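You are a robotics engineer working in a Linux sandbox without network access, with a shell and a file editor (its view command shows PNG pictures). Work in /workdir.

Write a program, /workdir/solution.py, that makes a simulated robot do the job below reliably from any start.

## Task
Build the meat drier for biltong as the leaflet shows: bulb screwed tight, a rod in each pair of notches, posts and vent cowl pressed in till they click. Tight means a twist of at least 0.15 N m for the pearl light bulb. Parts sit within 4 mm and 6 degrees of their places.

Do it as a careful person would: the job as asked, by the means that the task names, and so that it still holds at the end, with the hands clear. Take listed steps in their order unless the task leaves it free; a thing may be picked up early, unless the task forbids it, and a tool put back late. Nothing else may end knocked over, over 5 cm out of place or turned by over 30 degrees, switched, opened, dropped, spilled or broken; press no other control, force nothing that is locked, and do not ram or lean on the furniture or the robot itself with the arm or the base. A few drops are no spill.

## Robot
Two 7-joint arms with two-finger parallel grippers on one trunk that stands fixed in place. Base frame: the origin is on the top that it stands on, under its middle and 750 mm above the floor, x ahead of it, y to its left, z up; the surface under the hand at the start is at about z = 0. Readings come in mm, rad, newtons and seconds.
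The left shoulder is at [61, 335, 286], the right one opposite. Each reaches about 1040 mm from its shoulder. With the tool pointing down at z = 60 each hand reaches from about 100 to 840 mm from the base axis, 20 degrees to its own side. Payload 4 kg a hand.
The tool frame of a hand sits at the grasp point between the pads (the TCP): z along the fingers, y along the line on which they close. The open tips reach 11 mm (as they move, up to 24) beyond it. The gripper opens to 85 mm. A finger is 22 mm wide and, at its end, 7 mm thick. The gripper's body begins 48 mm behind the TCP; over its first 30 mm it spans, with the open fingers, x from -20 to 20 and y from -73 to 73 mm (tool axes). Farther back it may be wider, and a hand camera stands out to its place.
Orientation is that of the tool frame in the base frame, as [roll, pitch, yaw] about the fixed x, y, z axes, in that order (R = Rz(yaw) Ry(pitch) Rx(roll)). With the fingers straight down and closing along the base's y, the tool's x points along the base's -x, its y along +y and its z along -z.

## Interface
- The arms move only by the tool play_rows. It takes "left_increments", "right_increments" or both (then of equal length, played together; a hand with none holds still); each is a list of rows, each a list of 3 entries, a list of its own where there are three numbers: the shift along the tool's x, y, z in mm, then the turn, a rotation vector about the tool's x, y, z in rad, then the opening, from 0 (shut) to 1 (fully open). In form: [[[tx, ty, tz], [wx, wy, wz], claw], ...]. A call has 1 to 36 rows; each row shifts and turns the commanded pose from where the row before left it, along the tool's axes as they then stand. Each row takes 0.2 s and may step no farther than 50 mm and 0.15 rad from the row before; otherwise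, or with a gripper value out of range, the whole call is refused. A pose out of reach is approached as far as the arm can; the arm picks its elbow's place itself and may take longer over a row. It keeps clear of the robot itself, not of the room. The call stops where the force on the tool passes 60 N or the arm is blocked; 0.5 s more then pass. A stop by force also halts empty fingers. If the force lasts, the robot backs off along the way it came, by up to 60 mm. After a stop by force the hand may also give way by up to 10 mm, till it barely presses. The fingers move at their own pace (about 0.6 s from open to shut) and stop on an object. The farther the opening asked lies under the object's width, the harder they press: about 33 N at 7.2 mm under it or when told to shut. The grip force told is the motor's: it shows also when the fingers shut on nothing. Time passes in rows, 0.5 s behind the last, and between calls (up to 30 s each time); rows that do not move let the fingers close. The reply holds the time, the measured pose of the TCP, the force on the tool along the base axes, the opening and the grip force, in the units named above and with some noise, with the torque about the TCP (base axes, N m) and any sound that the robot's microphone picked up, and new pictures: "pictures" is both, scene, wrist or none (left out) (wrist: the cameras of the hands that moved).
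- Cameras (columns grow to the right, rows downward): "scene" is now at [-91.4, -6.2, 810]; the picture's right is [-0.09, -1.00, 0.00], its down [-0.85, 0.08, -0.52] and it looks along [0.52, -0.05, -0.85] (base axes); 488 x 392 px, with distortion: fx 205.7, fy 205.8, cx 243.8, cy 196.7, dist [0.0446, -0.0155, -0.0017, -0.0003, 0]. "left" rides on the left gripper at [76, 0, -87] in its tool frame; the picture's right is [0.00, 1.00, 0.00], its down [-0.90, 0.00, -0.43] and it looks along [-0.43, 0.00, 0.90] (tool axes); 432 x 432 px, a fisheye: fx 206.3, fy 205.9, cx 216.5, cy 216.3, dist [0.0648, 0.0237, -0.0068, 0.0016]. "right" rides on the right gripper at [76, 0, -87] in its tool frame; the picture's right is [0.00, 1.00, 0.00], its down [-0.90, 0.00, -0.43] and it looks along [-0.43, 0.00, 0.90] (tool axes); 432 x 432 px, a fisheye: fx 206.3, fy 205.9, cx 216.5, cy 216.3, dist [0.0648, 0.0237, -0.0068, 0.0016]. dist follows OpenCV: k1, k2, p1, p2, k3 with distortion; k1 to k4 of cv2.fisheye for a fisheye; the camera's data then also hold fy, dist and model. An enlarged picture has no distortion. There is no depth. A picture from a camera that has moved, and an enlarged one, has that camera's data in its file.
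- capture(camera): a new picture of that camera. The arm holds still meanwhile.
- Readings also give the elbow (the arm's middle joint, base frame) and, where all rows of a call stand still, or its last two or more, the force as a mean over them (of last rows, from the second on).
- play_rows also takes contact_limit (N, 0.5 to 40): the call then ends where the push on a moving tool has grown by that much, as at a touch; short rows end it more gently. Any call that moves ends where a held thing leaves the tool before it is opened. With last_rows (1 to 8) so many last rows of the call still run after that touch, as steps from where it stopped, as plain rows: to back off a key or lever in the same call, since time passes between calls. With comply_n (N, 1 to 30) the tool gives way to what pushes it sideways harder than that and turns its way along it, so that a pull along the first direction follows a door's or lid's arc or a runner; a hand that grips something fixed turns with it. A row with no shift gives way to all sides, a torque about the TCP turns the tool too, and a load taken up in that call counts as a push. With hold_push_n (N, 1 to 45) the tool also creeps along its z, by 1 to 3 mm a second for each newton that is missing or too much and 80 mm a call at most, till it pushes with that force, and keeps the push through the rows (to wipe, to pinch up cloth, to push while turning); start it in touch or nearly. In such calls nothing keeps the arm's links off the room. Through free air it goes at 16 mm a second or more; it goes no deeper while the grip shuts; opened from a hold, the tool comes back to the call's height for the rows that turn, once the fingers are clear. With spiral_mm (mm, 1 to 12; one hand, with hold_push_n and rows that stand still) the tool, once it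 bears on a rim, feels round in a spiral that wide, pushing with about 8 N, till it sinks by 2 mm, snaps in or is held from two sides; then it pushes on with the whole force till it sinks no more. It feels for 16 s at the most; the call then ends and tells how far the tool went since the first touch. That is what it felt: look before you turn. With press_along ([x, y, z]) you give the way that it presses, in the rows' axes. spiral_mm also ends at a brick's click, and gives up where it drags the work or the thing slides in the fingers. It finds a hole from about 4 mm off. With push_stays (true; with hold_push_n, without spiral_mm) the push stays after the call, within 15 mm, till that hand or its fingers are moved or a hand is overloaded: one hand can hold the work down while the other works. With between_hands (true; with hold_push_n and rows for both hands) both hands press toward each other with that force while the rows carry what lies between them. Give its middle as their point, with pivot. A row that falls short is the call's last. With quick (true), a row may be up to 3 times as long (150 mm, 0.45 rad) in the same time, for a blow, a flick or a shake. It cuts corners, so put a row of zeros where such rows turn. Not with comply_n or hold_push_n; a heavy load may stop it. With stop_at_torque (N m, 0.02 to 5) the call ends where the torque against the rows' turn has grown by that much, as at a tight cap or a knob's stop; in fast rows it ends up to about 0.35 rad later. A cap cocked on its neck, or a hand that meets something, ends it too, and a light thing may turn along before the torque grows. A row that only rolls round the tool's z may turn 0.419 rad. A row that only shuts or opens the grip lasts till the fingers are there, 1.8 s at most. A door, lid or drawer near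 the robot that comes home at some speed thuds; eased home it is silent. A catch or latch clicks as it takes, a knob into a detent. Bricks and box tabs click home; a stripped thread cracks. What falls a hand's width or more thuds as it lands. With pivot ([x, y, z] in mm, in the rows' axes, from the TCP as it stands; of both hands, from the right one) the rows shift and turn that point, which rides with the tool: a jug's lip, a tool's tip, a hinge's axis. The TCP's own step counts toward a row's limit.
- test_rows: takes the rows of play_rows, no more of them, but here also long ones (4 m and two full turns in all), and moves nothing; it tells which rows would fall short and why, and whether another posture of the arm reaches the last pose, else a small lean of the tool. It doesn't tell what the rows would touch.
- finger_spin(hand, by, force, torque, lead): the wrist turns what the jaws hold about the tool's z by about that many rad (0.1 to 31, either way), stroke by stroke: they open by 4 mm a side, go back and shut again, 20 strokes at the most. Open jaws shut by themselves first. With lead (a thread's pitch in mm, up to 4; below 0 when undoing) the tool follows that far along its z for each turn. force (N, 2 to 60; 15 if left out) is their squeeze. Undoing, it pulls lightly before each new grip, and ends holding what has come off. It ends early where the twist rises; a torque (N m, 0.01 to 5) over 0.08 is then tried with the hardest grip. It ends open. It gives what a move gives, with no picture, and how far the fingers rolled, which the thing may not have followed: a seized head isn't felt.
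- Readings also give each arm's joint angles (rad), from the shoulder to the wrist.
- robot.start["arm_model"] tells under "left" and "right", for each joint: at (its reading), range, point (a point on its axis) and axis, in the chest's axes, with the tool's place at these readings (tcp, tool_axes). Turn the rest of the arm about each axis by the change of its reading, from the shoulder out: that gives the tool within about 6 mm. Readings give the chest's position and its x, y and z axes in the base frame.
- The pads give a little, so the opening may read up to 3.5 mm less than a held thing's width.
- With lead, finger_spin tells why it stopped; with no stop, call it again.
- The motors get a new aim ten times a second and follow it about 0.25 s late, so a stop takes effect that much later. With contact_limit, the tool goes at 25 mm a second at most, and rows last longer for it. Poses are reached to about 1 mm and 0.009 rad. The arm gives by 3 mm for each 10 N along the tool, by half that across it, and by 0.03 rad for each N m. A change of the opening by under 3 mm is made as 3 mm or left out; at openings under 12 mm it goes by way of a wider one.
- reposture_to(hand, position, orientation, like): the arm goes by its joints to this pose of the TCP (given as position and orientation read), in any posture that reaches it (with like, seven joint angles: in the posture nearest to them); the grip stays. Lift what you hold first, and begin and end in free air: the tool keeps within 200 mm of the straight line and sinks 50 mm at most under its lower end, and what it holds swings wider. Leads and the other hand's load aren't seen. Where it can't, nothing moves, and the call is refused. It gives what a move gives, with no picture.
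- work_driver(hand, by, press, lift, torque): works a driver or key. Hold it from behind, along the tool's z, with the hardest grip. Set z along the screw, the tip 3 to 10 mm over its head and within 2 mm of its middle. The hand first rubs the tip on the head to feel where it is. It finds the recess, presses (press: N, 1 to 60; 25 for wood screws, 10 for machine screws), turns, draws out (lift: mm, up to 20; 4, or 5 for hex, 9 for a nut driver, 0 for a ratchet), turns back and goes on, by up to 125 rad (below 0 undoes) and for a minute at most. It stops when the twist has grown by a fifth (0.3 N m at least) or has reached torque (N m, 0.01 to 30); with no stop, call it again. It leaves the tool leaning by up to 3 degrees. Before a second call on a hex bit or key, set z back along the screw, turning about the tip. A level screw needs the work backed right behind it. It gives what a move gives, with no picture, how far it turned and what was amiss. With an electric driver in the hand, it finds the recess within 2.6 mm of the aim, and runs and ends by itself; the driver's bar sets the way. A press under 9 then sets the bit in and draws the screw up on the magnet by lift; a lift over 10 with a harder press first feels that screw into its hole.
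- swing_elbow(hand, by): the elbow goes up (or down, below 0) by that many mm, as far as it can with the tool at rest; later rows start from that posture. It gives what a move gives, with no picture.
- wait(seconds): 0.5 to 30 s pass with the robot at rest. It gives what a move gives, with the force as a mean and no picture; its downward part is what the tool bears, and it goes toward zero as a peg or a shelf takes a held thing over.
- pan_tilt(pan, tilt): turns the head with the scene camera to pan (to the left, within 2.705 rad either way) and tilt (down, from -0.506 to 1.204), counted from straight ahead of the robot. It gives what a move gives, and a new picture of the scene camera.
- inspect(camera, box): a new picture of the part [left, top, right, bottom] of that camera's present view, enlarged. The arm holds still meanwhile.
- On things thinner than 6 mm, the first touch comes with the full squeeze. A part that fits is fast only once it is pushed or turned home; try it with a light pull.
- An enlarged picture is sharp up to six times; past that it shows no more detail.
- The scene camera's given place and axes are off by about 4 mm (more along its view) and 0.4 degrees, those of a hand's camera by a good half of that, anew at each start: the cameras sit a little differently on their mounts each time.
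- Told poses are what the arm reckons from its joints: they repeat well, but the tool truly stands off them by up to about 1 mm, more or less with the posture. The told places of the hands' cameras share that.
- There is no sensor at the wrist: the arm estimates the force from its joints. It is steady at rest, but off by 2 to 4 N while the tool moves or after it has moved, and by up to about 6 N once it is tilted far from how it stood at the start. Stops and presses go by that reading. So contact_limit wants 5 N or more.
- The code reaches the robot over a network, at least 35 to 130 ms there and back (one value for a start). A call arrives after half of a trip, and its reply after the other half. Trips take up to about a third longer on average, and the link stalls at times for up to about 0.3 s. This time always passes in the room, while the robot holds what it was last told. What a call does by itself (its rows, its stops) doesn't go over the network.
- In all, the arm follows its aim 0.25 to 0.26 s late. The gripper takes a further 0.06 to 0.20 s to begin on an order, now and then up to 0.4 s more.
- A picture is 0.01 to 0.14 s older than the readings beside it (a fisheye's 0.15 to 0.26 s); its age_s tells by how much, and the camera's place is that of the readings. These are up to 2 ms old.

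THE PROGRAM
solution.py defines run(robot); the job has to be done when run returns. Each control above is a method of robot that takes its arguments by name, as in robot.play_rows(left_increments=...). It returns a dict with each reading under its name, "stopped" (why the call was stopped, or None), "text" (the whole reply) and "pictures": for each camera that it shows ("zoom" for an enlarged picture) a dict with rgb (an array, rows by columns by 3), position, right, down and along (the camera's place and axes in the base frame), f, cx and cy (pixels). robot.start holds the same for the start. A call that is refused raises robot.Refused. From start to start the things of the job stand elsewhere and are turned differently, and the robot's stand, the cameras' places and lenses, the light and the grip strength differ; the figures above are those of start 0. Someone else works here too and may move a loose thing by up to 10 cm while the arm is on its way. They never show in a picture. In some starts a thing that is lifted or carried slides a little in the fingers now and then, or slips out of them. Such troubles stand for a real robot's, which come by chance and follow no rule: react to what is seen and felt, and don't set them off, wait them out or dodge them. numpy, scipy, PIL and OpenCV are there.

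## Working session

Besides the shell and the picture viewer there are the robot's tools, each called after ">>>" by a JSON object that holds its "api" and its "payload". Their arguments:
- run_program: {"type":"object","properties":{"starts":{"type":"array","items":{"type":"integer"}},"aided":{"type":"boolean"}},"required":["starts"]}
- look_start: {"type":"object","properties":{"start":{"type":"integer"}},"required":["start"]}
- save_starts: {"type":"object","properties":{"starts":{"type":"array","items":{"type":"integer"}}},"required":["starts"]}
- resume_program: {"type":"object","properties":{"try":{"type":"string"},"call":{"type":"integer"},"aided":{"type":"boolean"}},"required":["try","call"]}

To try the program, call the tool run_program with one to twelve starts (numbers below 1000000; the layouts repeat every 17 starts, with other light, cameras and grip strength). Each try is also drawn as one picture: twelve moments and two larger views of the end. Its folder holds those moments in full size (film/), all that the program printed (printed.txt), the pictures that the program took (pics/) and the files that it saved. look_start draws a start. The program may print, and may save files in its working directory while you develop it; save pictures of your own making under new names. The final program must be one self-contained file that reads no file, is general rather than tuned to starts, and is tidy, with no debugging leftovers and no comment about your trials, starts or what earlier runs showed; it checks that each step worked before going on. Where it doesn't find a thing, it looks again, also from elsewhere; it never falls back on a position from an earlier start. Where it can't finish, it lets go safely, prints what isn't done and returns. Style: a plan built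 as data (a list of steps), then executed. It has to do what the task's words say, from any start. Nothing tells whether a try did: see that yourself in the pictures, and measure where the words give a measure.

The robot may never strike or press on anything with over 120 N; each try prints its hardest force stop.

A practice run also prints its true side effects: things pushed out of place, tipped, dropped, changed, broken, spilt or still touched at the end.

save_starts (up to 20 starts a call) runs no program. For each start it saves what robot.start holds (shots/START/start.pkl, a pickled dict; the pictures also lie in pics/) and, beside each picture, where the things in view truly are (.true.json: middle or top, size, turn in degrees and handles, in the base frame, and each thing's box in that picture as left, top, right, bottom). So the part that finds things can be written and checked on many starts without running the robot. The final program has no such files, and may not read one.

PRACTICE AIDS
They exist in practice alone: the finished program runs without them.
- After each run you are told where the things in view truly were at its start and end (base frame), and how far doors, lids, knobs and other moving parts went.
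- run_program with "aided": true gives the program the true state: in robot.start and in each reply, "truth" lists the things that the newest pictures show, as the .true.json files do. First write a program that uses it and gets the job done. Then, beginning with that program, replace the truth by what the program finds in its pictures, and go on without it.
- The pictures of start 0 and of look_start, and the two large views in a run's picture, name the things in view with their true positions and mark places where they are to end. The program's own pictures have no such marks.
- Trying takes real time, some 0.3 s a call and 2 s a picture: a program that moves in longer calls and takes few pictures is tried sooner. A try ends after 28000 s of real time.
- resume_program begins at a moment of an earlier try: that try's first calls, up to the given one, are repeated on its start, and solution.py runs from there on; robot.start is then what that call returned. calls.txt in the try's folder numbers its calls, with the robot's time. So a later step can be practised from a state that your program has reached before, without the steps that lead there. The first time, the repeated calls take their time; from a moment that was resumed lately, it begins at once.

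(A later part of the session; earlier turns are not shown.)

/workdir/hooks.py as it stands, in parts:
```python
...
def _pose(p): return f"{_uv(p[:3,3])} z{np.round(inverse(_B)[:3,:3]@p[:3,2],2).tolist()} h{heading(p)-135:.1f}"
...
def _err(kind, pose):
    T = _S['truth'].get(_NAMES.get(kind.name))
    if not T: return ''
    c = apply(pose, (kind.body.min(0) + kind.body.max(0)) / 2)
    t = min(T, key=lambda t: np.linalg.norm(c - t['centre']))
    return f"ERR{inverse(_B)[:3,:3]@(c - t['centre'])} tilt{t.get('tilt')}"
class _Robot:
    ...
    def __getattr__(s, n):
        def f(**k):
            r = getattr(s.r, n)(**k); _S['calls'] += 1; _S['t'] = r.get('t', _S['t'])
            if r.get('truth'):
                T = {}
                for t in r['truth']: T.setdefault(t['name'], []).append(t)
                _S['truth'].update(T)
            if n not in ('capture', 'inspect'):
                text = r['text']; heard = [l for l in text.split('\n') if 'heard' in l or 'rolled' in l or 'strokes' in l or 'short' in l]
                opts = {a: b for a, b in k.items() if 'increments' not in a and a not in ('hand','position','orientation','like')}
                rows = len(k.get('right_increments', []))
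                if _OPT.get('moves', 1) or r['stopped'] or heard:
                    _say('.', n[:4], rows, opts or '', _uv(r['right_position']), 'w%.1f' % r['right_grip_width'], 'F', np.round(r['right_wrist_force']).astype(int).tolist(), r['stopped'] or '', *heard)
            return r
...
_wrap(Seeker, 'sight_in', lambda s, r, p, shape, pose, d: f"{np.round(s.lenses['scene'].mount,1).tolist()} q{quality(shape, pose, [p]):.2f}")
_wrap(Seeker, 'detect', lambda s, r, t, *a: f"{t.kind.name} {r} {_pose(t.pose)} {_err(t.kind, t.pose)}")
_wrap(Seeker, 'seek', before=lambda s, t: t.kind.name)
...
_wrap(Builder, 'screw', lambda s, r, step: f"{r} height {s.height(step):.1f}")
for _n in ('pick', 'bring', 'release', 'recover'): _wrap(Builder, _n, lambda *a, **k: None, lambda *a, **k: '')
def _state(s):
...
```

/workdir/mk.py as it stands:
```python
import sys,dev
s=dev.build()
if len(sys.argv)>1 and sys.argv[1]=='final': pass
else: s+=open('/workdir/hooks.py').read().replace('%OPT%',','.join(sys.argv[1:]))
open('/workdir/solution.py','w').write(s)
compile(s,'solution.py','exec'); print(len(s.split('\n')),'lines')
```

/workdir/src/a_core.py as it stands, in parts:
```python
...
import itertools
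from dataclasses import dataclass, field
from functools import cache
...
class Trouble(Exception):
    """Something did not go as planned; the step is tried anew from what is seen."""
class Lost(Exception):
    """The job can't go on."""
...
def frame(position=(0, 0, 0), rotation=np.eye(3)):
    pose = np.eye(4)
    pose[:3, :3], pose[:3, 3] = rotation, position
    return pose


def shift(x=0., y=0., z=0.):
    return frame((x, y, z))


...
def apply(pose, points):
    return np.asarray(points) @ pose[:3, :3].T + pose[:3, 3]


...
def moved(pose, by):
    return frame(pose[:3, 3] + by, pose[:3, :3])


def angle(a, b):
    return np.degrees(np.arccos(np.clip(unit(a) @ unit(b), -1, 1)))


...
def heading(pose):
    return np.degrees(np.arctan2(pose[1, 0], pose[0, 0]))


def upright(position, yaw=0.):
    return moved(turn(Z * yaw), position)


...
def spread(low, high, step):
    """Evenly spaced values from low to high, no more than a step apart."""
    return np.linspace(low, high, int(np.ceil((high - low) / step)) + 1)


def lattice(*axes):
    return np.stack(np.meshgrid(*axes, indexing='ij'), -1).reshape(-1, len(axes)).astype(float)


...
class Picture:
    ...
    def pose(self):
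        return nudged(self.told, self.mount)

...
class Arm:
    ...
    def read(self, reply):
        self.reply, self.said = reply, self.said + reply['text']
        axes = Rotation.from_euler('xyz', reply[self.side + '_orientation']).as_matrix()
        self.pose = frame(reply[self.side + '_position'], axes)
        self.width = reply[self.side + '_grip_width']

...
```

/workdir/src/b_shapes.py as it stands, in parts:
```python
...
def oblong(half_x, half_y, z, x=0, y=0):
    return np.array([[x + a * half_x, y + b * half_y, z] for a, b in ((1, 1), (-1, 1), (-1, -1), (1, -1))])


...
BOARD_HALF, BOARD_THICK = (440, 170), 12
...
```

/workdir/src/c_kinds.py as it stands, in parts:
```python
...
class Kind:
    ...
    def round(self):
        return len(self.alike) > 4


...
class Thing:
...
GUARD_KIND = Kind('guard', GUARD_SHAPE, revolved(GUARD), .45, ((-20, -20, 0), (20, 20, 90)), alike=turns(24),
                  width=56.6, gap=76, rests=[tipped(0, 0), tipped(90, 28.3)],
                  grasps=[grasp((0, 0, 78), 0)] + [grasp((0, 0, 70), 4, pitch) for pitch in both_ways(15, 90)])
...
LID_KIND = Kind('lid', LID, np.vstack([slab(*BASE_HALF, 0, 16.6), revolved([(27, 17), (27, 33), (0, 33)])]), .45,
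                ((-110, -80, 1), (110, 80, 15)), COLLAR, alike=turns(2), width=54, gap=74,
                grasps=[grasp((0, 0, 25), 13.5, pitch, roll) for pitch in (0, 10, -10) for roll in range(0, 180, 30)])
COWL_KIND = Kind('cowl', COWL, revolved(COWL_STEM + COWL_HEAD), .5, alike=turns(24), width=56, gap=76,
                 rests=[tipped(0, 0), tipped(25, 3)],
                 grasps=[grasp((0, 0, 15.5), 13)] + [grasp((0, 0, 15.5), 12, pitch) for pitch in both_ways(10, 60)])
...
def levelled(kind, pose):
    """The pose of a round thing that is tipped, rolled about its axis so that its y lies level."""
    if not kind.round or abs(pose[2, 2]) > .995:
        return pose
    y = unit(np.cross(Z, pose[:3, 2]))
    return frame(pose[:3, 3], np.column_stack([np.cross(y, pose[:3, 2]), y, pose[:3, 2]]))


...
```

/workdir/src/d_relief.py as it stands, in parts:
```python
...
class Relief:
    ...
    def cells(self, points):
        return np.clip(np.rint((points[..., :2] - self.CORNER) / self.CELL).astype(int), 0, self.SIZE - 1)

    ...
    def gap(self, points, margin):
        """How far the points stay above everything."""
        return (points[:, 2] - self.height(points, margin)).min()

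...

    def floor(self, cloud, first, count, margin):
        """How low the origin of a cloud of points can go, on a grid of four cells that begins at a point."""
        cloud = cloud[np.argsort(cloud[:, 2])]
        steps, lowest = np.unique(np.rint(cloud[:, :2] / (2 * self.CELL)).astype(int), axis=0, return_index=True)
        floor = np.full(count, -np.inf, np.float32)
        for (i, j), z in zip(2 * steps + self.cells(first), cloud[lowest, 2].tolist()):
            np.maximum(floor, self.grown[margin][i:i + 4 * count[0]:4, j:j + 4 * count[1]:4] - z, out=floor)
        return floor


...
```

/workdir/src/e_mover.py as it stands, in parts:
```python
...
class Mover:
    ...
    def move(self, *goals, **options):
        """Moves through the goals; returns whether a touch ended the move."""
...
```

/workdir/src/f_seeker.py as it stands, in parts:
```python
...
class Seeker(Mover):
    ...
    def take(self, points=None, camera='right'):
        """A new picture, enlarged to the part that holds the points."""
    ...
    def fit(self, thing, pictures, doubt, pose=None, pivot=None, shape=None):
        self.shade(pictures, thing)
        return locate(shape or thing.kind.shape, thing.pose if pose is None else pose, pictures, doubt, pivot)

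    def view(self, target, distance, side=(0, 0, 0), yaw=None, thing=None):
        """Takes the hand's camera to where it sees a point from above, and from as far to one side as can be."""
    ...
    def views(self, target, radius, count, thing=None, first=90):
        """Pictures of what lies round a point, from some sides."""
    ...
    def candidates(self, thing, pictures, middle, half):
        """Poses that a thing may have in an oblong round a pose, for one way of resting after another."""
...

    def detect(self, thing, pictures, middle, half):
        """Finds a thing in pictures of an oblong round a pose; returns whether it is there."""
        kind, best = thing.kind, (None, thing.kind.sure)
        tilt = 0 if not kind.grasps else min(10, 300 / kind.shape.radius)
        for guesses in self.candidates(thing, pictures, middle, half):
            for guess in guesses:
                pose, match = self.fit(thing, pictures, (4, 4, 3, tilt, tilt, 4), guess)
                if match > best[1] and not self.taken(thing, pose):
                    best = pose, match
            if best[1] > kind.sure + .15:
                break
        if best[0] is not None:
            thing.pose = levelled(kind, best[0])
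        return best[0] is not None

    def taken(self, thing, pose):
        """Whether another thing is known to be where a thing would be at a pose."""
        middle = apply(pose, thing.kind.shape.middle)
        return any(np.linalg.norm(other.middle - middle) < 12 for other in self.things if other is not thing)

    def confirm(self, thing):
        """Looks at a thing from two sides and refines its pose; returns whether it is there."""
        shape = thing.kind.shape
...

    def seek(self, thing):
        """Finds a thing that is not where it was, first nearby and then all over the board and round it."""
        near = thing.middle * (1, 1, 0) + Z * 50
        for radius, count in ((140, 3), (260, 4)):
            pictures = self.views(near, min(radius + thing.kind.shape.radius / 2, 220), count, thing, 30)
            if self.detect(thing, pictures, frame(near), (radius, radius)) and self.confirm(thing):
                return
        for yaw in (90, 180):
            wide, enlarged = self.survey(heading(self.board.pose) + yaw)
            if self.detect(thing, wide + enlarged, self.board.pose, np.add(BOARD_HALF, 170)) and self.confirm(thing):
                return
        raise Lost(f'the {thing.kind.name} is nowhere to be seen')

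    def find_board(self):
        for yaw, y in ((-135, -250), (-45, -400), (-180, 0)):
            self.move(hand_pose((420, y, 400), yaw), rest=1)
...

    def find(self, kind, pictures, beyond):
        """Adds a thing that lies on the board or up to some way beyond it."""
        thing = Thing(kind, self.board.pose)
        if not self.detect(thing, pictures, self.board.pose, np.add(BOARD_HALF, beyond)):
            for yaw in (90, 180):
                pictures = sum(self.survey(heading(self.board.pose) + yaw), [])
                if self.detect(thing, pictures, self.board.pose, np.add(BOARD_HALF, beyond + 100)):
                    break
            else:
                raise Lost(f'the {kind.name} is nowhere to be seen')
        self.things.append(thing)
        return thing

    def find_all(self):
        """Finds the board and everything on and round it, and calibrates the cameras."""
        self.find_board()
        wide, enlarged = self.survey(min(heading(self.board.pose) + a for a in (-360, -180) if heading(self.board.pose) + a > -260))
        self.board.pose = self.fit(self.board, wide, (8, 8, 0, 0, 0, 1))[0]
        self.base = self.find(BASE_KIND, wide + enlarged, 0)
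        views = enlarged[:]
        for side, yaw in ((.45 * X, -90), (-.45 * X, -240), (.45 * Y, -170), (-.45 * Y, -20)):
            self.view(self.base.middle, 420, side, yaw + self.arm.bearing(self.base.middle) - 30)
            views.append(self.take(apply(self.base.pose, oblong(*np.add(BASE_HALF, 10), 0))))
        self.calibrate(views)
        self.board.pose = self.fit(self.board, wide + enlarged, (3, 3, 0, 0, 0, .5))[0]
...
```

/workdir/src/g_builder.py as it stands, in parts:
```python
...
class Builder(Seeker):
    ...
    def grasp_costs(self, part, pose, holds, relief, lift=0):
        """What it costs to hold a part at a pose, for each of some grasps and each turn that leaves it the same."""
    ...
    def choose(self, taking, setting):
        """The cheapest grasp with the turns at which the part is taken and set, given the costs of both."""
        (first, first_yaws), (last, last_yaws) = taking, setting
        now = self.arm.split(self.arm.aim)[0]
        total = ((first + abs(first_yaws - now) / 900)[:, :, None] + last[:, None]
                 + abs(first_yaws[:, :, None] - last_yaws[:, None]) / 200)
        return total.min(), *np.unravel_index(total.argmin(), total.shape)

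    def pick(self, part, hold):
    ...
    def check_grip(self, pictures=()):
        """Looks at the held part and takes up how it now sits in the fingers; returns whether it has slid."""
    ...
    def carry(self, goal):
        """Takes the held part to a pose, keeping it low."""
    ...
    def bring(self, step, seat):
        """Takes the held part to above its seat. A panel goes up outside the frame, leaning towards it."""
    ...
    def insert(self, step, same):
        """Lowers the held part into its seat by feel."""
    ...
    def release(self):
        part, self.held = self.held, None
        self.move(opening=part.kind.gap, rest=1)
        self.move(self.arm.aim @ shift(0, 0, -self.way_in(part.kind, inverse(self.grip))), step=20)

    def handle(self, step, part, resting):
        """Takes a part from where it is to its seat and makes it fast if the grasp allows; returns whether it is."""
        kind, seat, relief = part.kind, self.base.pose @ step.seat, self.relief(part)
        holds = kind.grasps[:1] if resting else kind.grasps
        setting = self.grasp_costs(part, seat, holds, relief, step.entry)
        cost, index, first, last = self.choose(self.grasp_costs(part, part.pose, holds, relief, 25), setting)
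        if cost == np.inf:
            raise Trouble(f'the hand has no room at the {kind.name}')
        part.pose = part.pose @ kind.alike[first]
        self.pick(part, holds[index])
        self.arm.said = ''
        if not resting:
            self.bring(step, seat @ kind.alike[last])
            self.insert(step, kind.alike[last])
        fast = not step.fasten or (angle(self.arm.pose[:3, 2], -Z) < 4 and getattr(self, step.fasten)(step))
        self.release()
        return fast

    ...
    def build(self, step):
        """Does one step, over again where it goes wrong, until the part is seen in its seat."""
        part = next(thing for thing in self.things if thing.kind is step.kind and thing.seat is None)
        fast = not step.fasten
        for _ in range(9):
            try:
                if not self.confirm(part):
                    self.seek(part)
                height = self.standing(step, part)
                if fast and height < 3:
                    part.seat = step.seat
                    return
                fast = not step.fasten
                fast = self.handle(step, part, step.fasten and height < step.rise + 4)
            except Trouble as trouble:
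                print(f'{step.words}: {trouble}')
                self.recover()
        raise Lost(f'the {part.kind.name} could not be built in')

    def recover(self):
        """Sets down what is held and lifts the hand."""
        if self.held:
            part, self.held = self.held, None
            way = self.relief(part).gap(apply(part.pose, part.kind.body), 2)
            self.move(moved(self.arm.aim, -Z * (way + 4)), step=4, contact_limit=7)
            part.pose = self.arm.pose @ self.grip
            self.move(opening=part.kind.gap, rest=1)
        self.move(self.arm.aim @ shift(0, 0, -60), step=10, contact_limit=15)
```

View /workdir/v/a.png

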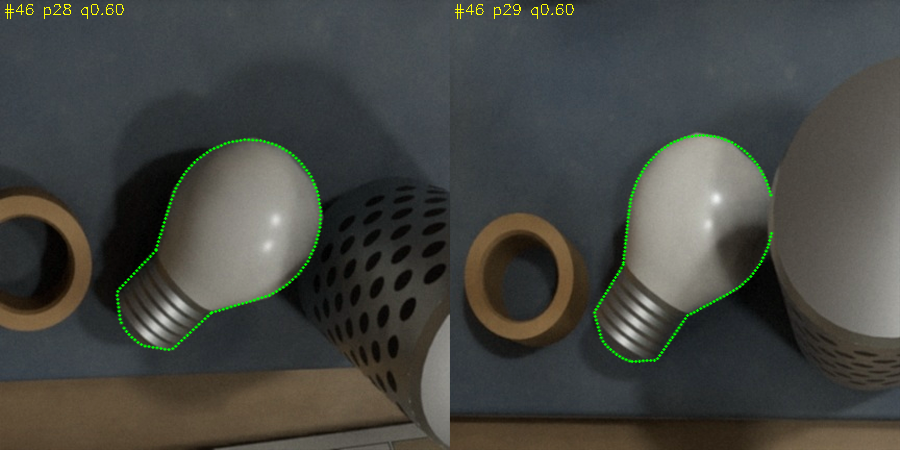

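```bash
cd /workdir && cat > ed.py <<'E'
def sub(f,a,b):
    f='/workdir/'+(f if '.' in f else [x for x in __import__('glob').glob('src/*.py',root_dir='/workdir') if x[4]==f][0])
    s=open(f).read(); assert s.count(a)==1,(f,s.count(a),a); open(f,'w').write(s.replace(a,b))
def meth(f,name,new):
    """replace def name (method or function) by new text"""
    import re
    f='/workdir/'+[x for x in __import__('glob').glob('src/*.py',root_dir='/workdir') if x[4]==f][0]
    s=open(f).read(); m=re.search(r'^( *)def '+name+r'\(',s,re.M); assert m,name
    ind=m.group(1); e=re.search(r'\n\n+(?= {0,%d}\S)'%len(ind),s[m.end():])
    end=m.end()+e.start() if e else len(s.rstrip('\n'))
    new=new.strip('\n')
    s=s[:m.start()]+new+s[end:] if new else s[:m.start()].rstrip('\n')+s[end:]
    open(f,'w').write(s)
E
python3 - <<'E'
from ed import *
meth('f','detect','''
    def detect(self, thing, pictures, middle, half):
        """The poses at which pictures of an oblong round a pose seem to show a thing, the likeliest first."""
        kind, found = thing.kind, []
        tilt = min(10, 300 / kind.shape.radius) if kind.grasps else 0
        for guesses in self.candidates(thing, pictures, middle, half):
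            fits = [self.fit(thing, pictures, (4, 4, 3, tilt, tilt, 4), guess) for guess in guesses]
            found += [(match, pose) for pose, match in fits if match > kind.sure and not self.taken(thing, pose)]
            if any(match > kind.sure + .2 for match, _ in found):
                break
        return [levelled(kind, pose) for _, pose in sorted(found, key=lambda f: -f[0])]
''')
meth('f','taken','''
    def taken(self, thing, pose):
        """Whether another thing is known to be where a thing would be at a pose."""
        middle = apply(pose, thing.kind.shape.middle)
        return any(np.linalg.norm(other.middle - middle) < 12 for other in self.things
                   if other is not thing and (other.seat is None or other.kind is thing.kind))
''')
meth('f','seek','''
    def seek(self, thing):
        """Finds a thing that is not where it was, first nearby and then all over the board and round it."""
        near = thing.middle * (1, 1, 0) + Z * 50
        for radius, count in ((140, 3), (260, 4), (None, 0), (None, 1)):
            if radius:
                pictures = self.views(near, min(radius + thing.kind.shape.radius / 2, 220), count, thing, 30)
                found = self.detect(thing, pictures, frame(near), (radius, radius))
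            else:
                found = self.detect(thing, sum(self.survey(count), []), self.board.pose, np.add(BOARD_HALF, 170))
            for thing.pose in found[:3]:
                if self.confirm(thing):
                    return
        raise Lost(f'the {thing.kind.name} is nowhere to be seen')
''')
meth('f','survey','''
    def survey(self, attempt=0):
        """Wide and enlarged pictures from along the whole board, with the hand turned anew at each attempt."""
        wide, enlarged = [], []
        yaw = (heading(self.board.pose) + 80) % 180 - 260 + (0, 70, -50)[attempt]
        for x in spread(-340, 340, 170):
            self.view(apply(self.board.pose, X * x), 470, yaw=yaw)
            wide.append(self.take())
            enlarged += [self.take(apply(self.board.pose, oblong(135, 130, 0, x * 1.08, y))) for y in (-100, 120)]
        return wide, enlarged
''')
meth('f','find','''
    def find(self, kind, pictures, beyond):
        """Adds a thing that lies on the board or up to some way beyond it."""
        thing = Thing(kind, self.board.pose)
        for attempt in range(3):
            pictures = sum(self.survey(attempt), []) if attempt else pictures
            found = self.detect(thing, pictures, self.board.pose, np.add(BOARD_HALF, beyond) + 60 * attempt)
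            if found:
                thing.pose = found[0]
                self.things.append(thing)
                return thing
        raise Lost(f'the {kind.name} is nowhere to be seen')
''')
sub('f',"self.survey(min(heading(self.board.pose) + a for a in (-360, -180) if heading(self.board.pose) + a > -260))","self.survey()")
meth('g','handle','''
    def put_aside(self, thing):
        """Moves a thing to a roomy spot on the board; returns whether there is a way to."""
        kind, relief = thing.kind, self.relief(thing)
        taking = self.grasp_costs(thing, thing.pose, kind.grasps, relief, 25)
        for spot in relief.clearings(self.board.pose, thing.middle)[:3 * bool(taking[0].min() < np.inf)]:
            goals = [upright(spot, yaw) @ shift(*-thing.middle[:2], -apply(thing.pose, kind.body)[:, 2].min())
                     @ thing.pose for yaw in (0, 90, 180, 270)]
            choices = [self.choose(taking, self.grasp_costs(thing, goal, kind.grasps, relief, 15)) for goal in goals]
            (cost, index, first, last), goal = min(zip(choices, goals), key=lambda pair: pair[0][0])
            if cost < np.inf:
                thing.pose = thing.pose @ kind.alike[first]
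                self.pick(thing, kind.grasps[index])
                self.carry(moved(goal @ kind.alike[last], Z * 12))
                self.check_grip()
                self.set_down()
                return True
        return False

    def make_room(self, part):
        """Moves a part that can't be taken to its seat from where it lies, or else a loose part next to it."""
        loose = [thing for thing in self.things if thing.seat is None and thing is not part
                 and thing.kind in (GUARD_KIND, COWL_KIND, LID_KIND)]
        gaps = {thing: np.linalg.norm(apply(thing.pose, thing.kind.body) - part.middle, axis=1).min() for thing in loose}
        for thing in [part] + sorted((thing for thing in loose if gaps[thing] < 120), key=gaps.get):
            if thing is not part and not self.confirm(thing):
                self.seek(thing)
            if self.put_aside(thing):
                return
        raise Trouble(f'the hand has no room at the {part.kind.name}')

    def handle(self, step, part, resting):
        """Takes a part from where it is to its seat and makes it fast if the grasp allows; returns whether it is."""
        kind, seat, relief = part.kind, self.base.pose @ step.seat, self.relief(part)
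        holds = kind.grasps[:1] if resting else kind.grasps
        setting = self.grasp_costs(part, seat, holds, relief, step.entry)
        cost, index, first, last = self.choose(self.grasp_costs(part, part.pose, holds, relief, 25), setting)
        if cost == np.inf:
            return self.make_room(part)
        part.pose = part.pose @ kind.alike[first]
        self.pick(part, holds[index])
        self.arm.said = ''
        if not resting:
            self.bring(step, seat @ kind.alike[last])
            self.insert(step, kind.alike[last])
        fast = not step.fasten or (angle(self.arm.pose[:3, 2], -Z) < 4 and getattr(self, step.fasten)(step))
        self.release()
        return fast
''')
meth('g','recover','''
    def recover(self):
        """Sets down what is held and draws the hand back."""
        if self.held:
            with suppress(Trouble):
                return self.set_down()
        self.move(self.arm.aim @ shift(0, 0, -60), step=10, contact_limit=15)
''')
sub('g',"""    def put_aside(""",'''    def set_down(self):
        """Puts the held part down on what is under it."""
        way = self.relief().gap(apply(self.held.pose, self.held.kind.body), 2)
        self.move(moved(self.arm.aim, -Z * (way + 5)), step=4, contact_limit=7)
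        self.release()

    def put_aside(''')
sub('g',"if fast and height < 3:","if (fast or not step.fasten) and height < 3:")
sub('g',"""        fast = not step.fasten
        for _ in range(9):""","""        fast = False
        for _ in range(9):""")
sub('g',"""                fast = not step.fasten
""","""                fast = False
""")
sub('g',"fast = not step.fasten or (angle(self.arm.pose[:3, 2], -Z) < 4 and getattr(self, step.fasten)(step))","fast = step.fasten and angle(self.arm.pose[:3, 2], -Z) < 4 and getattr(self, step.fasten)(step)")
sub('a',"from dataclasses","from contextlib import suppress\nfrom dataclasses")
sub('d',"""    def floor(self""",'''    def clearings(self, board, away):
        """The roomiest spots on the board, other than the one at a point."""
        places = apply(board, lattice(*(spread(40 - half, half - 40, 6) for half in BOARD_HALF), [0]))
        free = abs(self.grown[2] - board[2, 3]) < 2
        room = ndimage.distance_transform_edt(free)[tuple(self.cells(places).T)]
        spots = [away]
        for _ in range(3):
            room[np.linalg.norm((places - spots[-1])[:, :2], axis=1) < 50] = 0
            spots.append(places[room.argmax()])
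        return spots[1:]

    def floor(self''')
sub('hooks.py',"""lambda s, r, t, *a: f"{t.kind.name} {r} {_pose(t.pose)} {_err(t.kind, t.pose)}")""","""lambda s, r, t, *a: f"{t.kind.name} {len(r)} " + (f"{_pose(r[0])} {_err(t.kind, r[0])}" if r else ''))""")
sub('hooks.py',"""('pick', 'bring', 'release', 'recover')""","""('pick', 'bring', 'release', 'recover', 'put_aside')""")
sub('hooks.py',"""r['stopped'] or '', *heard)""","""'J', np.round(r['right_joint angles'], 1).tolist(), (r['stopped'] or '').replace('the force on the tool changed by as much as was asked', 'TOUCH')[:90], *heard)""")
E
cat > lg.sh <<'E'
#!/bin/bash
# lg.sh run [from-pattern] [to-pattern]: the log without plain moves
f=$(ls -d /workdir/runs/$1*|head -1)/log.txt
sed -n "/${2:-build}/,/${3:-NEVER}/p" $f | grep -v "\. play [0-9]*  \[.*\] $" | sed -E 's/ \([0-9]s\)//; s/ +/ /g; s/J \[[^]]*\] //; s/\(right hand\)//; s/; the com.*//; s/ tilt0$//; s/z\[-?0.0, -?0.0, 1.0\]/up/; s/^ ?([0-9]+) [0-9.]+ /\1 /; s/contact_limit/cl/' | cut -c1-150
E
python3 mk.py
```

```text
1580 lines
```

>>> {"api": "run_program", "payload": {"starts": [2,5], "aided": true}}

```text
start 2: the program ran to its end; ended at 1110 s after 712 calls; force stops 0; side effects: none; picture: runs/021_start2/film.png
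truly, at the start (base frame, mm): bulb guard middle [598.0, -371.0, 59.0], turned 135.0 degrees; end panel middle [285.0, 19.0, 111.0], turned 135.0 degrees; clear side pane middle [203.0, 101.0, 111.0], turned 135.0 degrees; end panel middle [246.0, 58.0, 111.0], turned 135.0 degrees; clear side pane middle [161.0, 143.0, 111.0], turned 135.0 degrees; hanging rod middle [527.0, -52.0, 28.0], turned 135.0 degrees; hanging rod middle [557.0, -22.0, 28.0], turned 135.0 degrees; hanging rod middle [587.0, 7.0, 28.0], turned 135.0 degrees; drier lid middle [741.0, -201.0, 29.0], turned 122.0 degrees; pearl light bulb middle [541.0, -279.0, 32.0], turned -64.0 degrees; corner post middle [410.0, 156.0, 121.0], turned 135.0 degrees; corner post middle [370.0, 195.0, 121.0], turned 135.0 degrees; corner post middle [331.0, 235.0, 121.0], turned 135.0 degrees; corner post middle [291.0, 274.0, 121.0], turned 135.0 degrees; vent cowl middle [687.0, -403.0, 28.0], turned -109.0 degrees; meat drier leaflet middle [457.0, -479.0, 133.0], turned 132.0 degrees
truly, at the end (base frame, mm): bulb guard middle [439.0, -141.0, 87.0], turned 135.0 degrees; end panel middle [377.0, -76.0, 139.0], turned 134.0 degrees; clear side pane middle [396.0, -183.0, 139.0], turned -136.0 degrees; end panel middle [501.0, -207.0, 139.0], turned 134.0 degrees; clear side pane middle [483.0, -101.0, 139.0], turned -136.0 degrees; hanging rod middle [462.0, -120.0, 218.0], turned 133.0 degrees; hanging rod middle [441.0, -143.0, 218.0], turned 133.0 degrees; hanging rod middle [428.0, -180.0, 119.0], turned 136.0 degrees; drier lid middle [741.0, -201.0, 29.0], turned 122.0 degrees; pearl light bulb middle [439.0, -142.0, 83.0], turned -37.0 degrees; corner post middle [545.0, -165.0, 131.0], turned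 135.0 degrees; corner post middle [458.0, -248.0, 131.0], turned 134.0 degrees; corner post middle [419.0, -35.0, 131.0], turned 135.0 degrees; corner post middle [333.0, -119.0, 131.0], turned 134.0 degrees; vent cowl middle [687.0, -403.0, 28.0], turned -109.0 degrees; khaki shorts middle [-81.0, 165.0, 34.0], its own corners (two of the hem, then the upper outer ends) [[-56.0, 125.0, 1.0], [29.0, 223.0, 1.0], [-45.0, 296.0, 6.0], [-168.0, 209.0, 2.0]], the middle of its top edge [-42.0, 233.0, 1.0], 18% lying open
slide in end panel 1: the end panel does not go in
Stopped, because the rod is nowhere to be seen. Not done: lay rod 3 in its notches; set the lid on the posts; press in the vent cowl
real 891s cpu 235s calls 712 pics 333

start 5: the program ran to its end; ended at 1121 s after 706 calls; force stops 0; side effects: ww drier pane1 was dropped, not set down; ww drier end1 was dropped, not set down; picture: runs/021_start5/film.png
truly, at the start (base frame, mm): bulb guard middle [608.0, -405.0, 59.0], turned 45.0 degrees; end panel middle [285.0, 19.0, 111.0], turned 135.0 degrees; clear side pane middle [203.0, 101.0, 111.0], turned 135.0 degrees; end panel middle [246.0, 58.0, 111.0], turned 135.0 degrees; clear side pane middle [161.0, 143.0, 111.0], turned 135.0 degrees; hanging rod middle [527.0, -52.0, 28.0], turned 135.0 degrees; hanging rod middle [557.0, -22.0, 28.0], turned 135.0 degrees; hanging rod middle [587.0, 7.0, 28.0], turned 135.0 degrees; drier lid middle [732.0, -272.0, 29.0], turned 135.0 degrees; pearl light bulb middle [569.0, -352.0, 31.0], turned -94.0 degrees; corner post middle [410.0, 156.0, 121.0], turned 135.0 degrees; corner post middle [370.0, 195.0, 121.0], turned 135.0 degrees; corner post middle [331.0, 235.0,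 121.0], turned 135.0 degrees; corner post middle [291.0, 274.0, 121.0], turned 135.0 degrees; vent cowl middle [740.0, -483.0, 22.0], turned -52.0 degrees; rubber stamp middle [163.0, -870.0, 109.0], turned 45.0 degrees
truly, at the end (base frame, mm): bulb guard middle [438.0, -140.0, 87.0], turned 47.0 degrees; end panel middle [374.0, -78.0, 139.0], turned 135.0 degrees; clear side pane middle [300.0, -119.0, 111.0], turned 46.0 degrees; end panel middle [501.0, -205.0, 139.0], turned 135.0 degrees; clear side pane middle [161.0, 143.0, 111.0], turned 135.0 degrees; hanging rod middle [527.0, -52.0, 28.0], turned 135.0 degrees; hanging rod middle [557.0, -22.0, 28.0], turned 135.0 degrees; hanging rod middle [587.0, 7.0, 28.0], turned 135.0 degrees; drier lid middle [732.0, -272.0, 29.0], turned 135.0 degrees; pearl light bulb middle [438.0, -141.0, 83.0], turned -140.0 degrees; corner post middle [544.0, -162.0, 131.0], turned 135.0 degrees; corner post middle [459.0, -247.0, 131.0], turned 135.0 degrees; corner post middle [417.0, -35.0, 131.0], turned 135.0 degrees; corner post middle [332.0, -120.0, 131.0], turned 135.0 degrees; vent cowl middle [740.0, -483.0, 22.0], turned -52.0 degrees
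slide in end panel 1: the end panel does not go in
slide in end panel 1: the end panel does not go in
slide in clear pane 1: the pane does not go in
slide in clear pane 1: the fingers met something on their way to the pane
slide in clear pane 1: the fingers did not close on the pane
slide in clear pane 1: the fingers did not close on the pane
slide in clear pane 1: the pane is no longer where it was
slide in clear pane 1: the fingers did not close on the pane
slide in clear pane 1: the fingers did not close on the pane
slide in clear pane 1: the fingers did not close on the pane
slide in clear pane 1: the fingers did not close on the pane
Stopped, because the pane could not be built in. Not done: slide in clear pane 1; slide in clear pane 2; lay rod 1 in its notches; lay rod 2 in its notches; lay rod 3 in its notches; set the lid on the posts; press in the vent cowl
real 809s cpu 127s calls 706 pics 287
```

```bash
cd /workdir && ./lg.sh 021_start2 "= 2 press" "= 3 press" | grep -v "^[0-9]* > "; ./lg.sh 021_start2 "= 3 press" "= 6 " | grep -E "insert h|press |standing|DONE|TOUCH|SLID|choose"; ./lg.sh 021_start2 "= 6 " "= 7 " | grep -v "^[0-9]* > " | awk '!/fit/ || n++%1==0' | cut -c1-125 | head -90
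```

```text
134 < fit #86 POST q0.54 [ 233.4 -124. 12.7] z[-0.01, -0.0, 1.0] h0.6 ERR[1.6 0.2 0.7]
134 < choose [0.1, 0.0, 0.0, 0.0]
137 < fit #87 POST q0.48 [ 232.2 -124.1 13.1] z[-0.01, -0.0, 1.0] h0.1 ERR[0.8 0.3 1.1]
139 . play 13 {'cl': 10} [ 230.2 -124.5 188.8] w39.6 F [0, 0, 2] 
143 < fit #88 POST q0.73 [ 231.3 -124.7 49.9] up h0.1 ERR[ 0.9 -0.3 2.9]
143 < fit #89 POST q0.73 [ 231.2 -124.7 50.2] up h-0.7 ERR[ 0.9 -0.4 3.2]
143 < fit #90 POST q0.73 [ 231.2 -124.7 50.1] up h-0.3 ERR[ 1. -0.3 3.1]
143 < check_grip grip [ 1.1 -0.4 174.2] [-0.1 0.5 -0. ]
146 < fit #91 POST q0.66 [121.4 -84.8 55.4] z[0.01, -0.0, 1.0] h-1.4 ERR[0.6 0.6 4.4] tilt1
146 < fit #92 POST q0.67 [121.5 -84.8 55.4] z[0.01, -0.0, 1.0] h-2.0 ERR[0.4 0.5 4.4] tilt1
146 < fit #93 POST q0.67 [121.6 -84.6 55.6] z[0.01, -0.0, 1.0] h-0.7 ERR[0.6 0.7 4.6] tilt1
146 < check_grip grip [ 1.3 0.1 172.2] [-0.2 0.6 0.4]
149 < fit #94 BASE q0.80 [ 0.2 65.8 39.8] up h-0.9 ERR[ 1.2 0.2 13.8]
150 < sight_in [-0.7, -3.7, 6.8, -0.7, 0.0, 0.2] q0.81
152 < fit #95 POST q0.73 [-92.5 6.9 44.3] z[0.01, 0.0, 1.0] h-1.4 ERR[ 0.6 -0.6 3.3] tilt1
152 < fit #96 POST q0.72 [-91.8 6.8 41.7] z[0.01, 0.0, 1.0] h-1.5 ERR[ 0.6 -0.6 0.7] tilt1
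152 < fit #97 POST q0.73 [-92.4 6.7 43.8] z[0.01, 0.0, 1.0] h-2.3 ERR[ 0.6 -0.7 2.8] tilt1
152 < check_grip SLID grip [ 1.8 -0.1 176.3] [-0.1 0.8 0.4]
154 . play 9 {'cl': 7} [-90.7 7.8 203. ] w20.0 F [1, 0, 3] stopped in row 9 : TOUCH
154 < insert height 4.9
155 . play 9 {'hold_push_n': 25} [-91.6 7.3 199.7] w20.0 F [-4, -2, 24] heard: snap
155 < press True height 1.6
161 < fit #98 POST q0.59 [-89.4 6.3 22.1] z[-0.01, 0.0, 1.0] h-0.4 ERR[ 1.1 -1. 0.1]
161 < fit #99 BASE q0.84 [-0.3 65.9 39.9] up h-1.0 ERR[ 0.7 0.2 13.9]
161 < fit #100 POST q0.59 [-89.1 6.2 22. ] z[-0.01, 0.0, 1.0] h-1.5 ERR[ 1.3 -1.1 0. ]
161 < standing 0.1
161 < build DONE press in post 1 miss [-0.1 1.3 0.1] tilt 0.6
Done: press in post 1
161 > build ==================== 3 press in post 2 real 199s
165 < choose [0.1, 0.0, 0.0, 0.0]
187 . play 9 {'cl': 7} [-88. 128. 199.5] w20.0 F [-1, 1, 2] stopped in row 9 : TOUCH
187 < insert height 5.6
188 < press True height 4.3
194 < standing 0.4
194 < build DONE press in post 2 miss [0. 1.8 0.4] tilt 0.8
Done: press in post 2
194 > build ==================== 4 press in post 3 real 232s
198 < choose [0.1, 0.0, 0.0, 0.0]
208 < check_grip SLID grip [ 1. -0.6 170.8] [0. 0.3 0.5]
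220 . play 9 {'cl': 7} [ 88.7 4.9 198.8] w20.0 F [0, 1, 2] stopped in row 9 : TOUCH
220 < insert height 2.2
221 < press True height 1.0
227 < standing 0.4
227 < build DONE press in post 3 miss [0.1 0.8 0.4] tilt 0.3
Done: press in post 3
227 > build ==================== 5 press in post 4 real 263s
231 < choose [0.1, 0.0, 2.0, 2.0]
243 < check_grip SLID grip [ -0.5 -0.7 169.2] [ 0.3 -0.4 -0.1]
257 . play 9 {'cl': 7} [ 91.4 125.1 199.3] w20.0 F [0, 2, 3] stopped in row 9 : TOUCH
257 < insert height 4.8
258 < press True height 3.5
264 < standing -0.1
264 < build DONE press in post 4 miss [-0.2 1. -0.1] tilt 0.4
Done: press in post 4
268 < fit #149 END_PANEL q0.52 [222.9 61. 18.5] z[-0.02, -0.0, 1.0] h-269.8 ERR[-0.5 0.3 6.5] tilt2
268 < choose [0.5, 0.0, 0.0, 0.0]
271 < fit #150 END_PANEL q0.62 [225.3 58.8 16.8] z[-0.03, 0.01, 1.0] h-270.0 ERR[ 0.7 -1.3 4.8] tilt2
273 . play 12 {'cl': 10} [221. 60.1 180.8] w18.3 F [0, -1, 1] 
277 < fit #151 END_PANEL q0.62 [225. 60.7 34.5] z[-0.03, 0.0, 1.0] h-269.7 ERR[-0.1 0.8 0.4] tilt2
277 < fit #152 END_PANEL q0.62 [224.8 60.5 34.3] z[-0.03, 0.0, 1.0] h-269.7 ERR[-0.3 0.7 0.2] tilt2
277 < fit #153 END_PANEL q0.68 [224.1 59.9 33.6] z[-0.02, 0.0, 1.0] h-269.5 ERR[-0.7 0.2 -0.4] tilt2
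277 < check_grip SLID grip [ -1.2 1. 169.6] [-0.2 -0.2 -0.3]
280 < fit #154 END_PANEL q0.73 [137.3 67.7 53.2] z[-0.01, -0.01, 1.0] h-271.0 ERR[0.6 1.4 0.2]
280 < fit #155 END_PANEL q0.72 [137.2 67.6 53. ] z[-0.0, -0.01, 1.0] h-270.9 ERR[0.5 1.3 0. ]
280 < fit #156 END_PANEL q0.42 [135.4 66.4 21.1] up h-270.9 ERR[ -0.4 0.8 -31.9]
280 < check_grip grip [ -2.8 -0.9 168.2] [ 0.3 -0.6 -0.1]
283 < fit #157 END_PANEL q0.74 [126.7 66.6 51.1] z[-0.01, -0.01, 1.0] h-271.2 ERR[0.5 1.1 0.1]
283 < fit #158 END_PANEL q0.74 [126.7 66.6 51.1] z[-0.01, -0.01, 1.0] h-271.1 ERR[0.5 1.1 0.1]
283 < fit #159 END_PANEL q0.74 [126.5 66.4 50.8] z[-0.01, -0.01, 1.0] h-271.0 ERR[ 0.3 1. -0.2]
283 < check_grip grip [ -2.8 -0.9 168. ] [ 0.3 -0.6 -0. ]
287 < fit #160 END_PANEL q0.47 [124.4 64.8 250.1] z[-0.09, 0.0, 1.0] h-271.1 ERR[0.1 0.1 0.8] tilt5
287 < fit #161 END_PANEL q0.47 [124.2 64.5 249.9] z[-0.09, 0.0, 1.0] h-270.9 ERR[-0.1 -0.1 0.5] tilt5
287 < fit #162 END_PANEL q0.24 [137. 99.1 167.5] z[-0.13, -0.19, 0.97] h-268.8 ERR[ 8. 15.6 -84.2] tilt5
287 < check_grip grip [ -2.4 -0.3 167.9] [ 0.2 -0.6 0. ]
290 < fit #163 FRAME q0.61 [-0.1 65.6 40. ] up h-1.0 ERR[ 0.9 0. 14. ]
291 < sight_in [3.1, -1.1, 8.9, -0.6, -0.2, 0.2] q0.44
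293 < fit #164 END_PANEL q0.60 [ 90.4 64.9 247.2] up h-270.9 ERR[0.1 0.3 3.2]
293 < fit #165 END_PANEL q0.61 [ 90.5 65. 247.3] up h-271.0 ERR[0.2 0.3 3.3]
293 < fit #166 END_PANEL q0.46 [ 90.3 64.8 244.1] up h-270.8 ERR[0.1 0.2 0.1]
293 < check_grip grip [ -1.6 -0.4 165.8] [ 0.1 -0.3 -0.1]
296 . play 9 {'cl': 7} [ 89.9 64.1 385.2] w2.8 F [1, 1, 1] 
297 . play 21 {'cl': 15} [ 89. 62.9 217. ] w2.8 F [0, 0, 1] 
298 . play 6 {'cl': 9} [ 89. 62.9 208.7] w2.8 F [0, -1, 3] stopped in row 6 : TOUCH
301 < fit #167 FRAME q0.58 [-0.1 65.8 40.4] up h-1.0 ERR[ 0.9 0.1 14.4]
302 < sight_in [3.6, -0.1, 9.0, -0.5, -0.2, 0.3] q0.48
304 < fit #168 END_PANEL q0.60 [ 89.8 63.1 244.9] up h-270.9 ERR[0.1 0.6 2.9]
304 < fit #169 END_PANEL q0.59 [ 88.5 63.4 242.6] up h-269.7 ERR[-1.1 1. 0.6]
304 < fit #170 END_PANEL q0.57 [ 89. 63.7 243.4] up h-270.0 ERR[-0.6 1.4 1.4]
304 < check_grip grip [ -2.3 -0.3 165.6] [ 0.2 -0.3 -0.1]
307 . play 9 {'cl': 7} [ 89.7 63.4 386.4] w2.8 F [1, 1, 1] 
308 . play 22 {'cl': 15} [ 88.8 62.8 216.5] w2.8 F [0, 2, 1] 
309 . play 5 {'cl': 9} [ 89.7 62.4 208.8] w2.8 F [0, 1, 2] stopped in row 5 : TOUCH
312 < fit #171 FRAME q0.58 [-0.1 65.7 40.1] up h-1.0 ERR[ 0.9 0.1 14.1]
313 < sight_in [3.3, 0.2, 9.5, -0.5, -0.2, 0.2] q0.49
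315 < fit #172 END_PANEL q0.61 [ 89.9 62.8 244.4] up h-270.9 ERR[0.2 0.2 2.4]
315 < fit #173 END_PANEL q0.58 [ 88.6 63.1 241.9] up h-269.6 ERR[-1. 0.6 -0.1]
315 < fit #174 END_PANEL q0.57 [ 89.3 63.4 243.4] z[-0.0, 0.01, 1.0] h-270.3 ERR[-0.3 1.1 1.4]
315 < check_grip grip [ -2.5 -0.4 166.3] [ 0.2 -0.5 -0.1]
319 . play 9 {'cl': 7} [ 90.3 63.4 386.2] w2.8 F [0, 1, 1] 
320 . play 21 {'cl': 15} [ 90.1 63.6 218.1] w2.8 F [2, 1, 0] 
321 . play 6 {'cl': 9} [ 89.6 63.7 212.1] w2.8 F [0, 0, 1] stopped in row 6 : TOUCH
slide in end panel 1: the end panel does not go in
323 . play 3 {'cl': 7} [ 90.2 63.6 401.8] w2.8 F [0, 0, 1] 
324 . play 1 [ 90.2 63.6 402. ] w18.1 F [0, 0, 2] heard: thud
329 < fit #175 END_PANEL q0.05 [ 88.5 64. 229.1] z[0.03, 0.03, 1.0] h-271.3 ERR[ 2.3 1.7 189. ]
335 < fit #176 END_PANEL q0.63 [90.5 65.9 44. ] up h-271.0 ERR[1.8 0.6 4. ]
335 < fit #177 END_PANEL q0.66 [-112.7 66.9 40.6] z[0.06, 0.01, 1.0] h-90.9 ERR[-195.3 3.2 0.4]
335 < fit #178 END_PANEL q0.63 [283. 61.2 16.8] z[-0.05, -0.0, 1.0] h-270.3 ERR[1.4 0.5 4.7] tilt2
335 < fit #179 END_PANEL q0.39 [-75.7 61.1 48.5] z[-0.01, -0.0, 1.0] h-263.1 ERR[-165.3 -3.8 8.5]
335 < fit #180 END_PANEL q0.20 [-31. 136. 36.7] z[-0.06, -0.05, 1.0] h17.3 ERR[-125.8 66.5 -3.6]
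335 < detect end panel 3 [-112.7 66.9 40.6] z[0.06, 0.01, 1.0] h-90.9 ERR[-195.3 3.2 0.4]
339 < fit #181 END_PANEL q0.13 [-111.9 65. 36.3] z[0.25, -0.04, 0.97] h-91.7 ERR[-176.4 -4.4 -6.9]
343 < fit #182 END_PANEL q0.57 [90.2 64.7 44.3] up h-271.0 ERR[ 1.8 -0.4 4.3]
343 < seek 
343 < fit #183 FRAME q0.51 [-0.2 65.7 40.6] up h-1.0 ERR[ 0.7 0.1 14.6]
343 < fit #184 END_PANEL q0.58 [90.2 65.6 44.3] up h-271.0 ERR[1.8 0.2 4.3]
343 < standing 3.8
343 < choose [0.0, 0.0, 0.0, 0.0]
346 < fit #185 END_PANEL q0.62 [88.9 62.4 43. ] z[0.0, 0.01, 1.0] h-271.0 ERR[ 0.2 -1.6 3. ]
349 . play 12 {'cl': 10} [ 89. 64.1 208.4] w18.1 F [1, 1, 2] 
353 < fit #186 FRAME q0.62 [-0.2 65.9 39.7] up h-1.0 ERR[ 0.8 0.3 13.7]
354 < sight_in [1.9, 1.1, 10.6, -0.4, -0.1, 0.1] q0.46
356 < fit #187 END_PANEL q0.59 [ 89.2 66. 244.3] up h-270.9 ERR[-0.1 0. 1.3]
356 < fit #188 END_PANEL q0.59 [ 89.3 66.1 244.4] up h-271.0 ERR[0. 0.1 1.4]
356 < fit #189 END_PANEL q0.59 [ 89.3 66. 244.3] up h-270.9 ERR[-0.1 0. 1.3]
356 < check_grip grip [ -2.8 -0.2 166.8] [ 0.1 -0.7 -0.2]
361 . play 9 {'cl': 7} [ 89.9 62.8 386.4] w2.8 F [1, 1, 2] 
362 . play 21 {'cl': 15} [ 90.1 62.6 218.3] w2.8 F [1, 0, 2] 
363 . play 6 {'cl': 9} [ 90. 62.3 208.3] w2.8 F [0, -1, 2] stopped in row 6 : TOUCH
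363 < insert height 1.8
369 < fit #190 END_PANEL q0.58 [90.6 63.3 43.5] z[0.01, -0.0, 1.0] h-271.2 ERR[1.7 0.2 3.5]
369 < fit #191 FRAME q0.50 [-0.2 65.8 40.1] up h-1.1 ERR[ 0.8 0.1 14.1]
369 < fit #192 END_PANEL q0.59 [90. 62.6 40.3] up h-271.2 ERR[ 0.6 -0.1 0.3]
369 < standing 0.2
369 < build DONE slide in end panel 1 miss [0.7 1.2 0.2] tilt 0.1 (13s)
Done: slide in end panel 1
```

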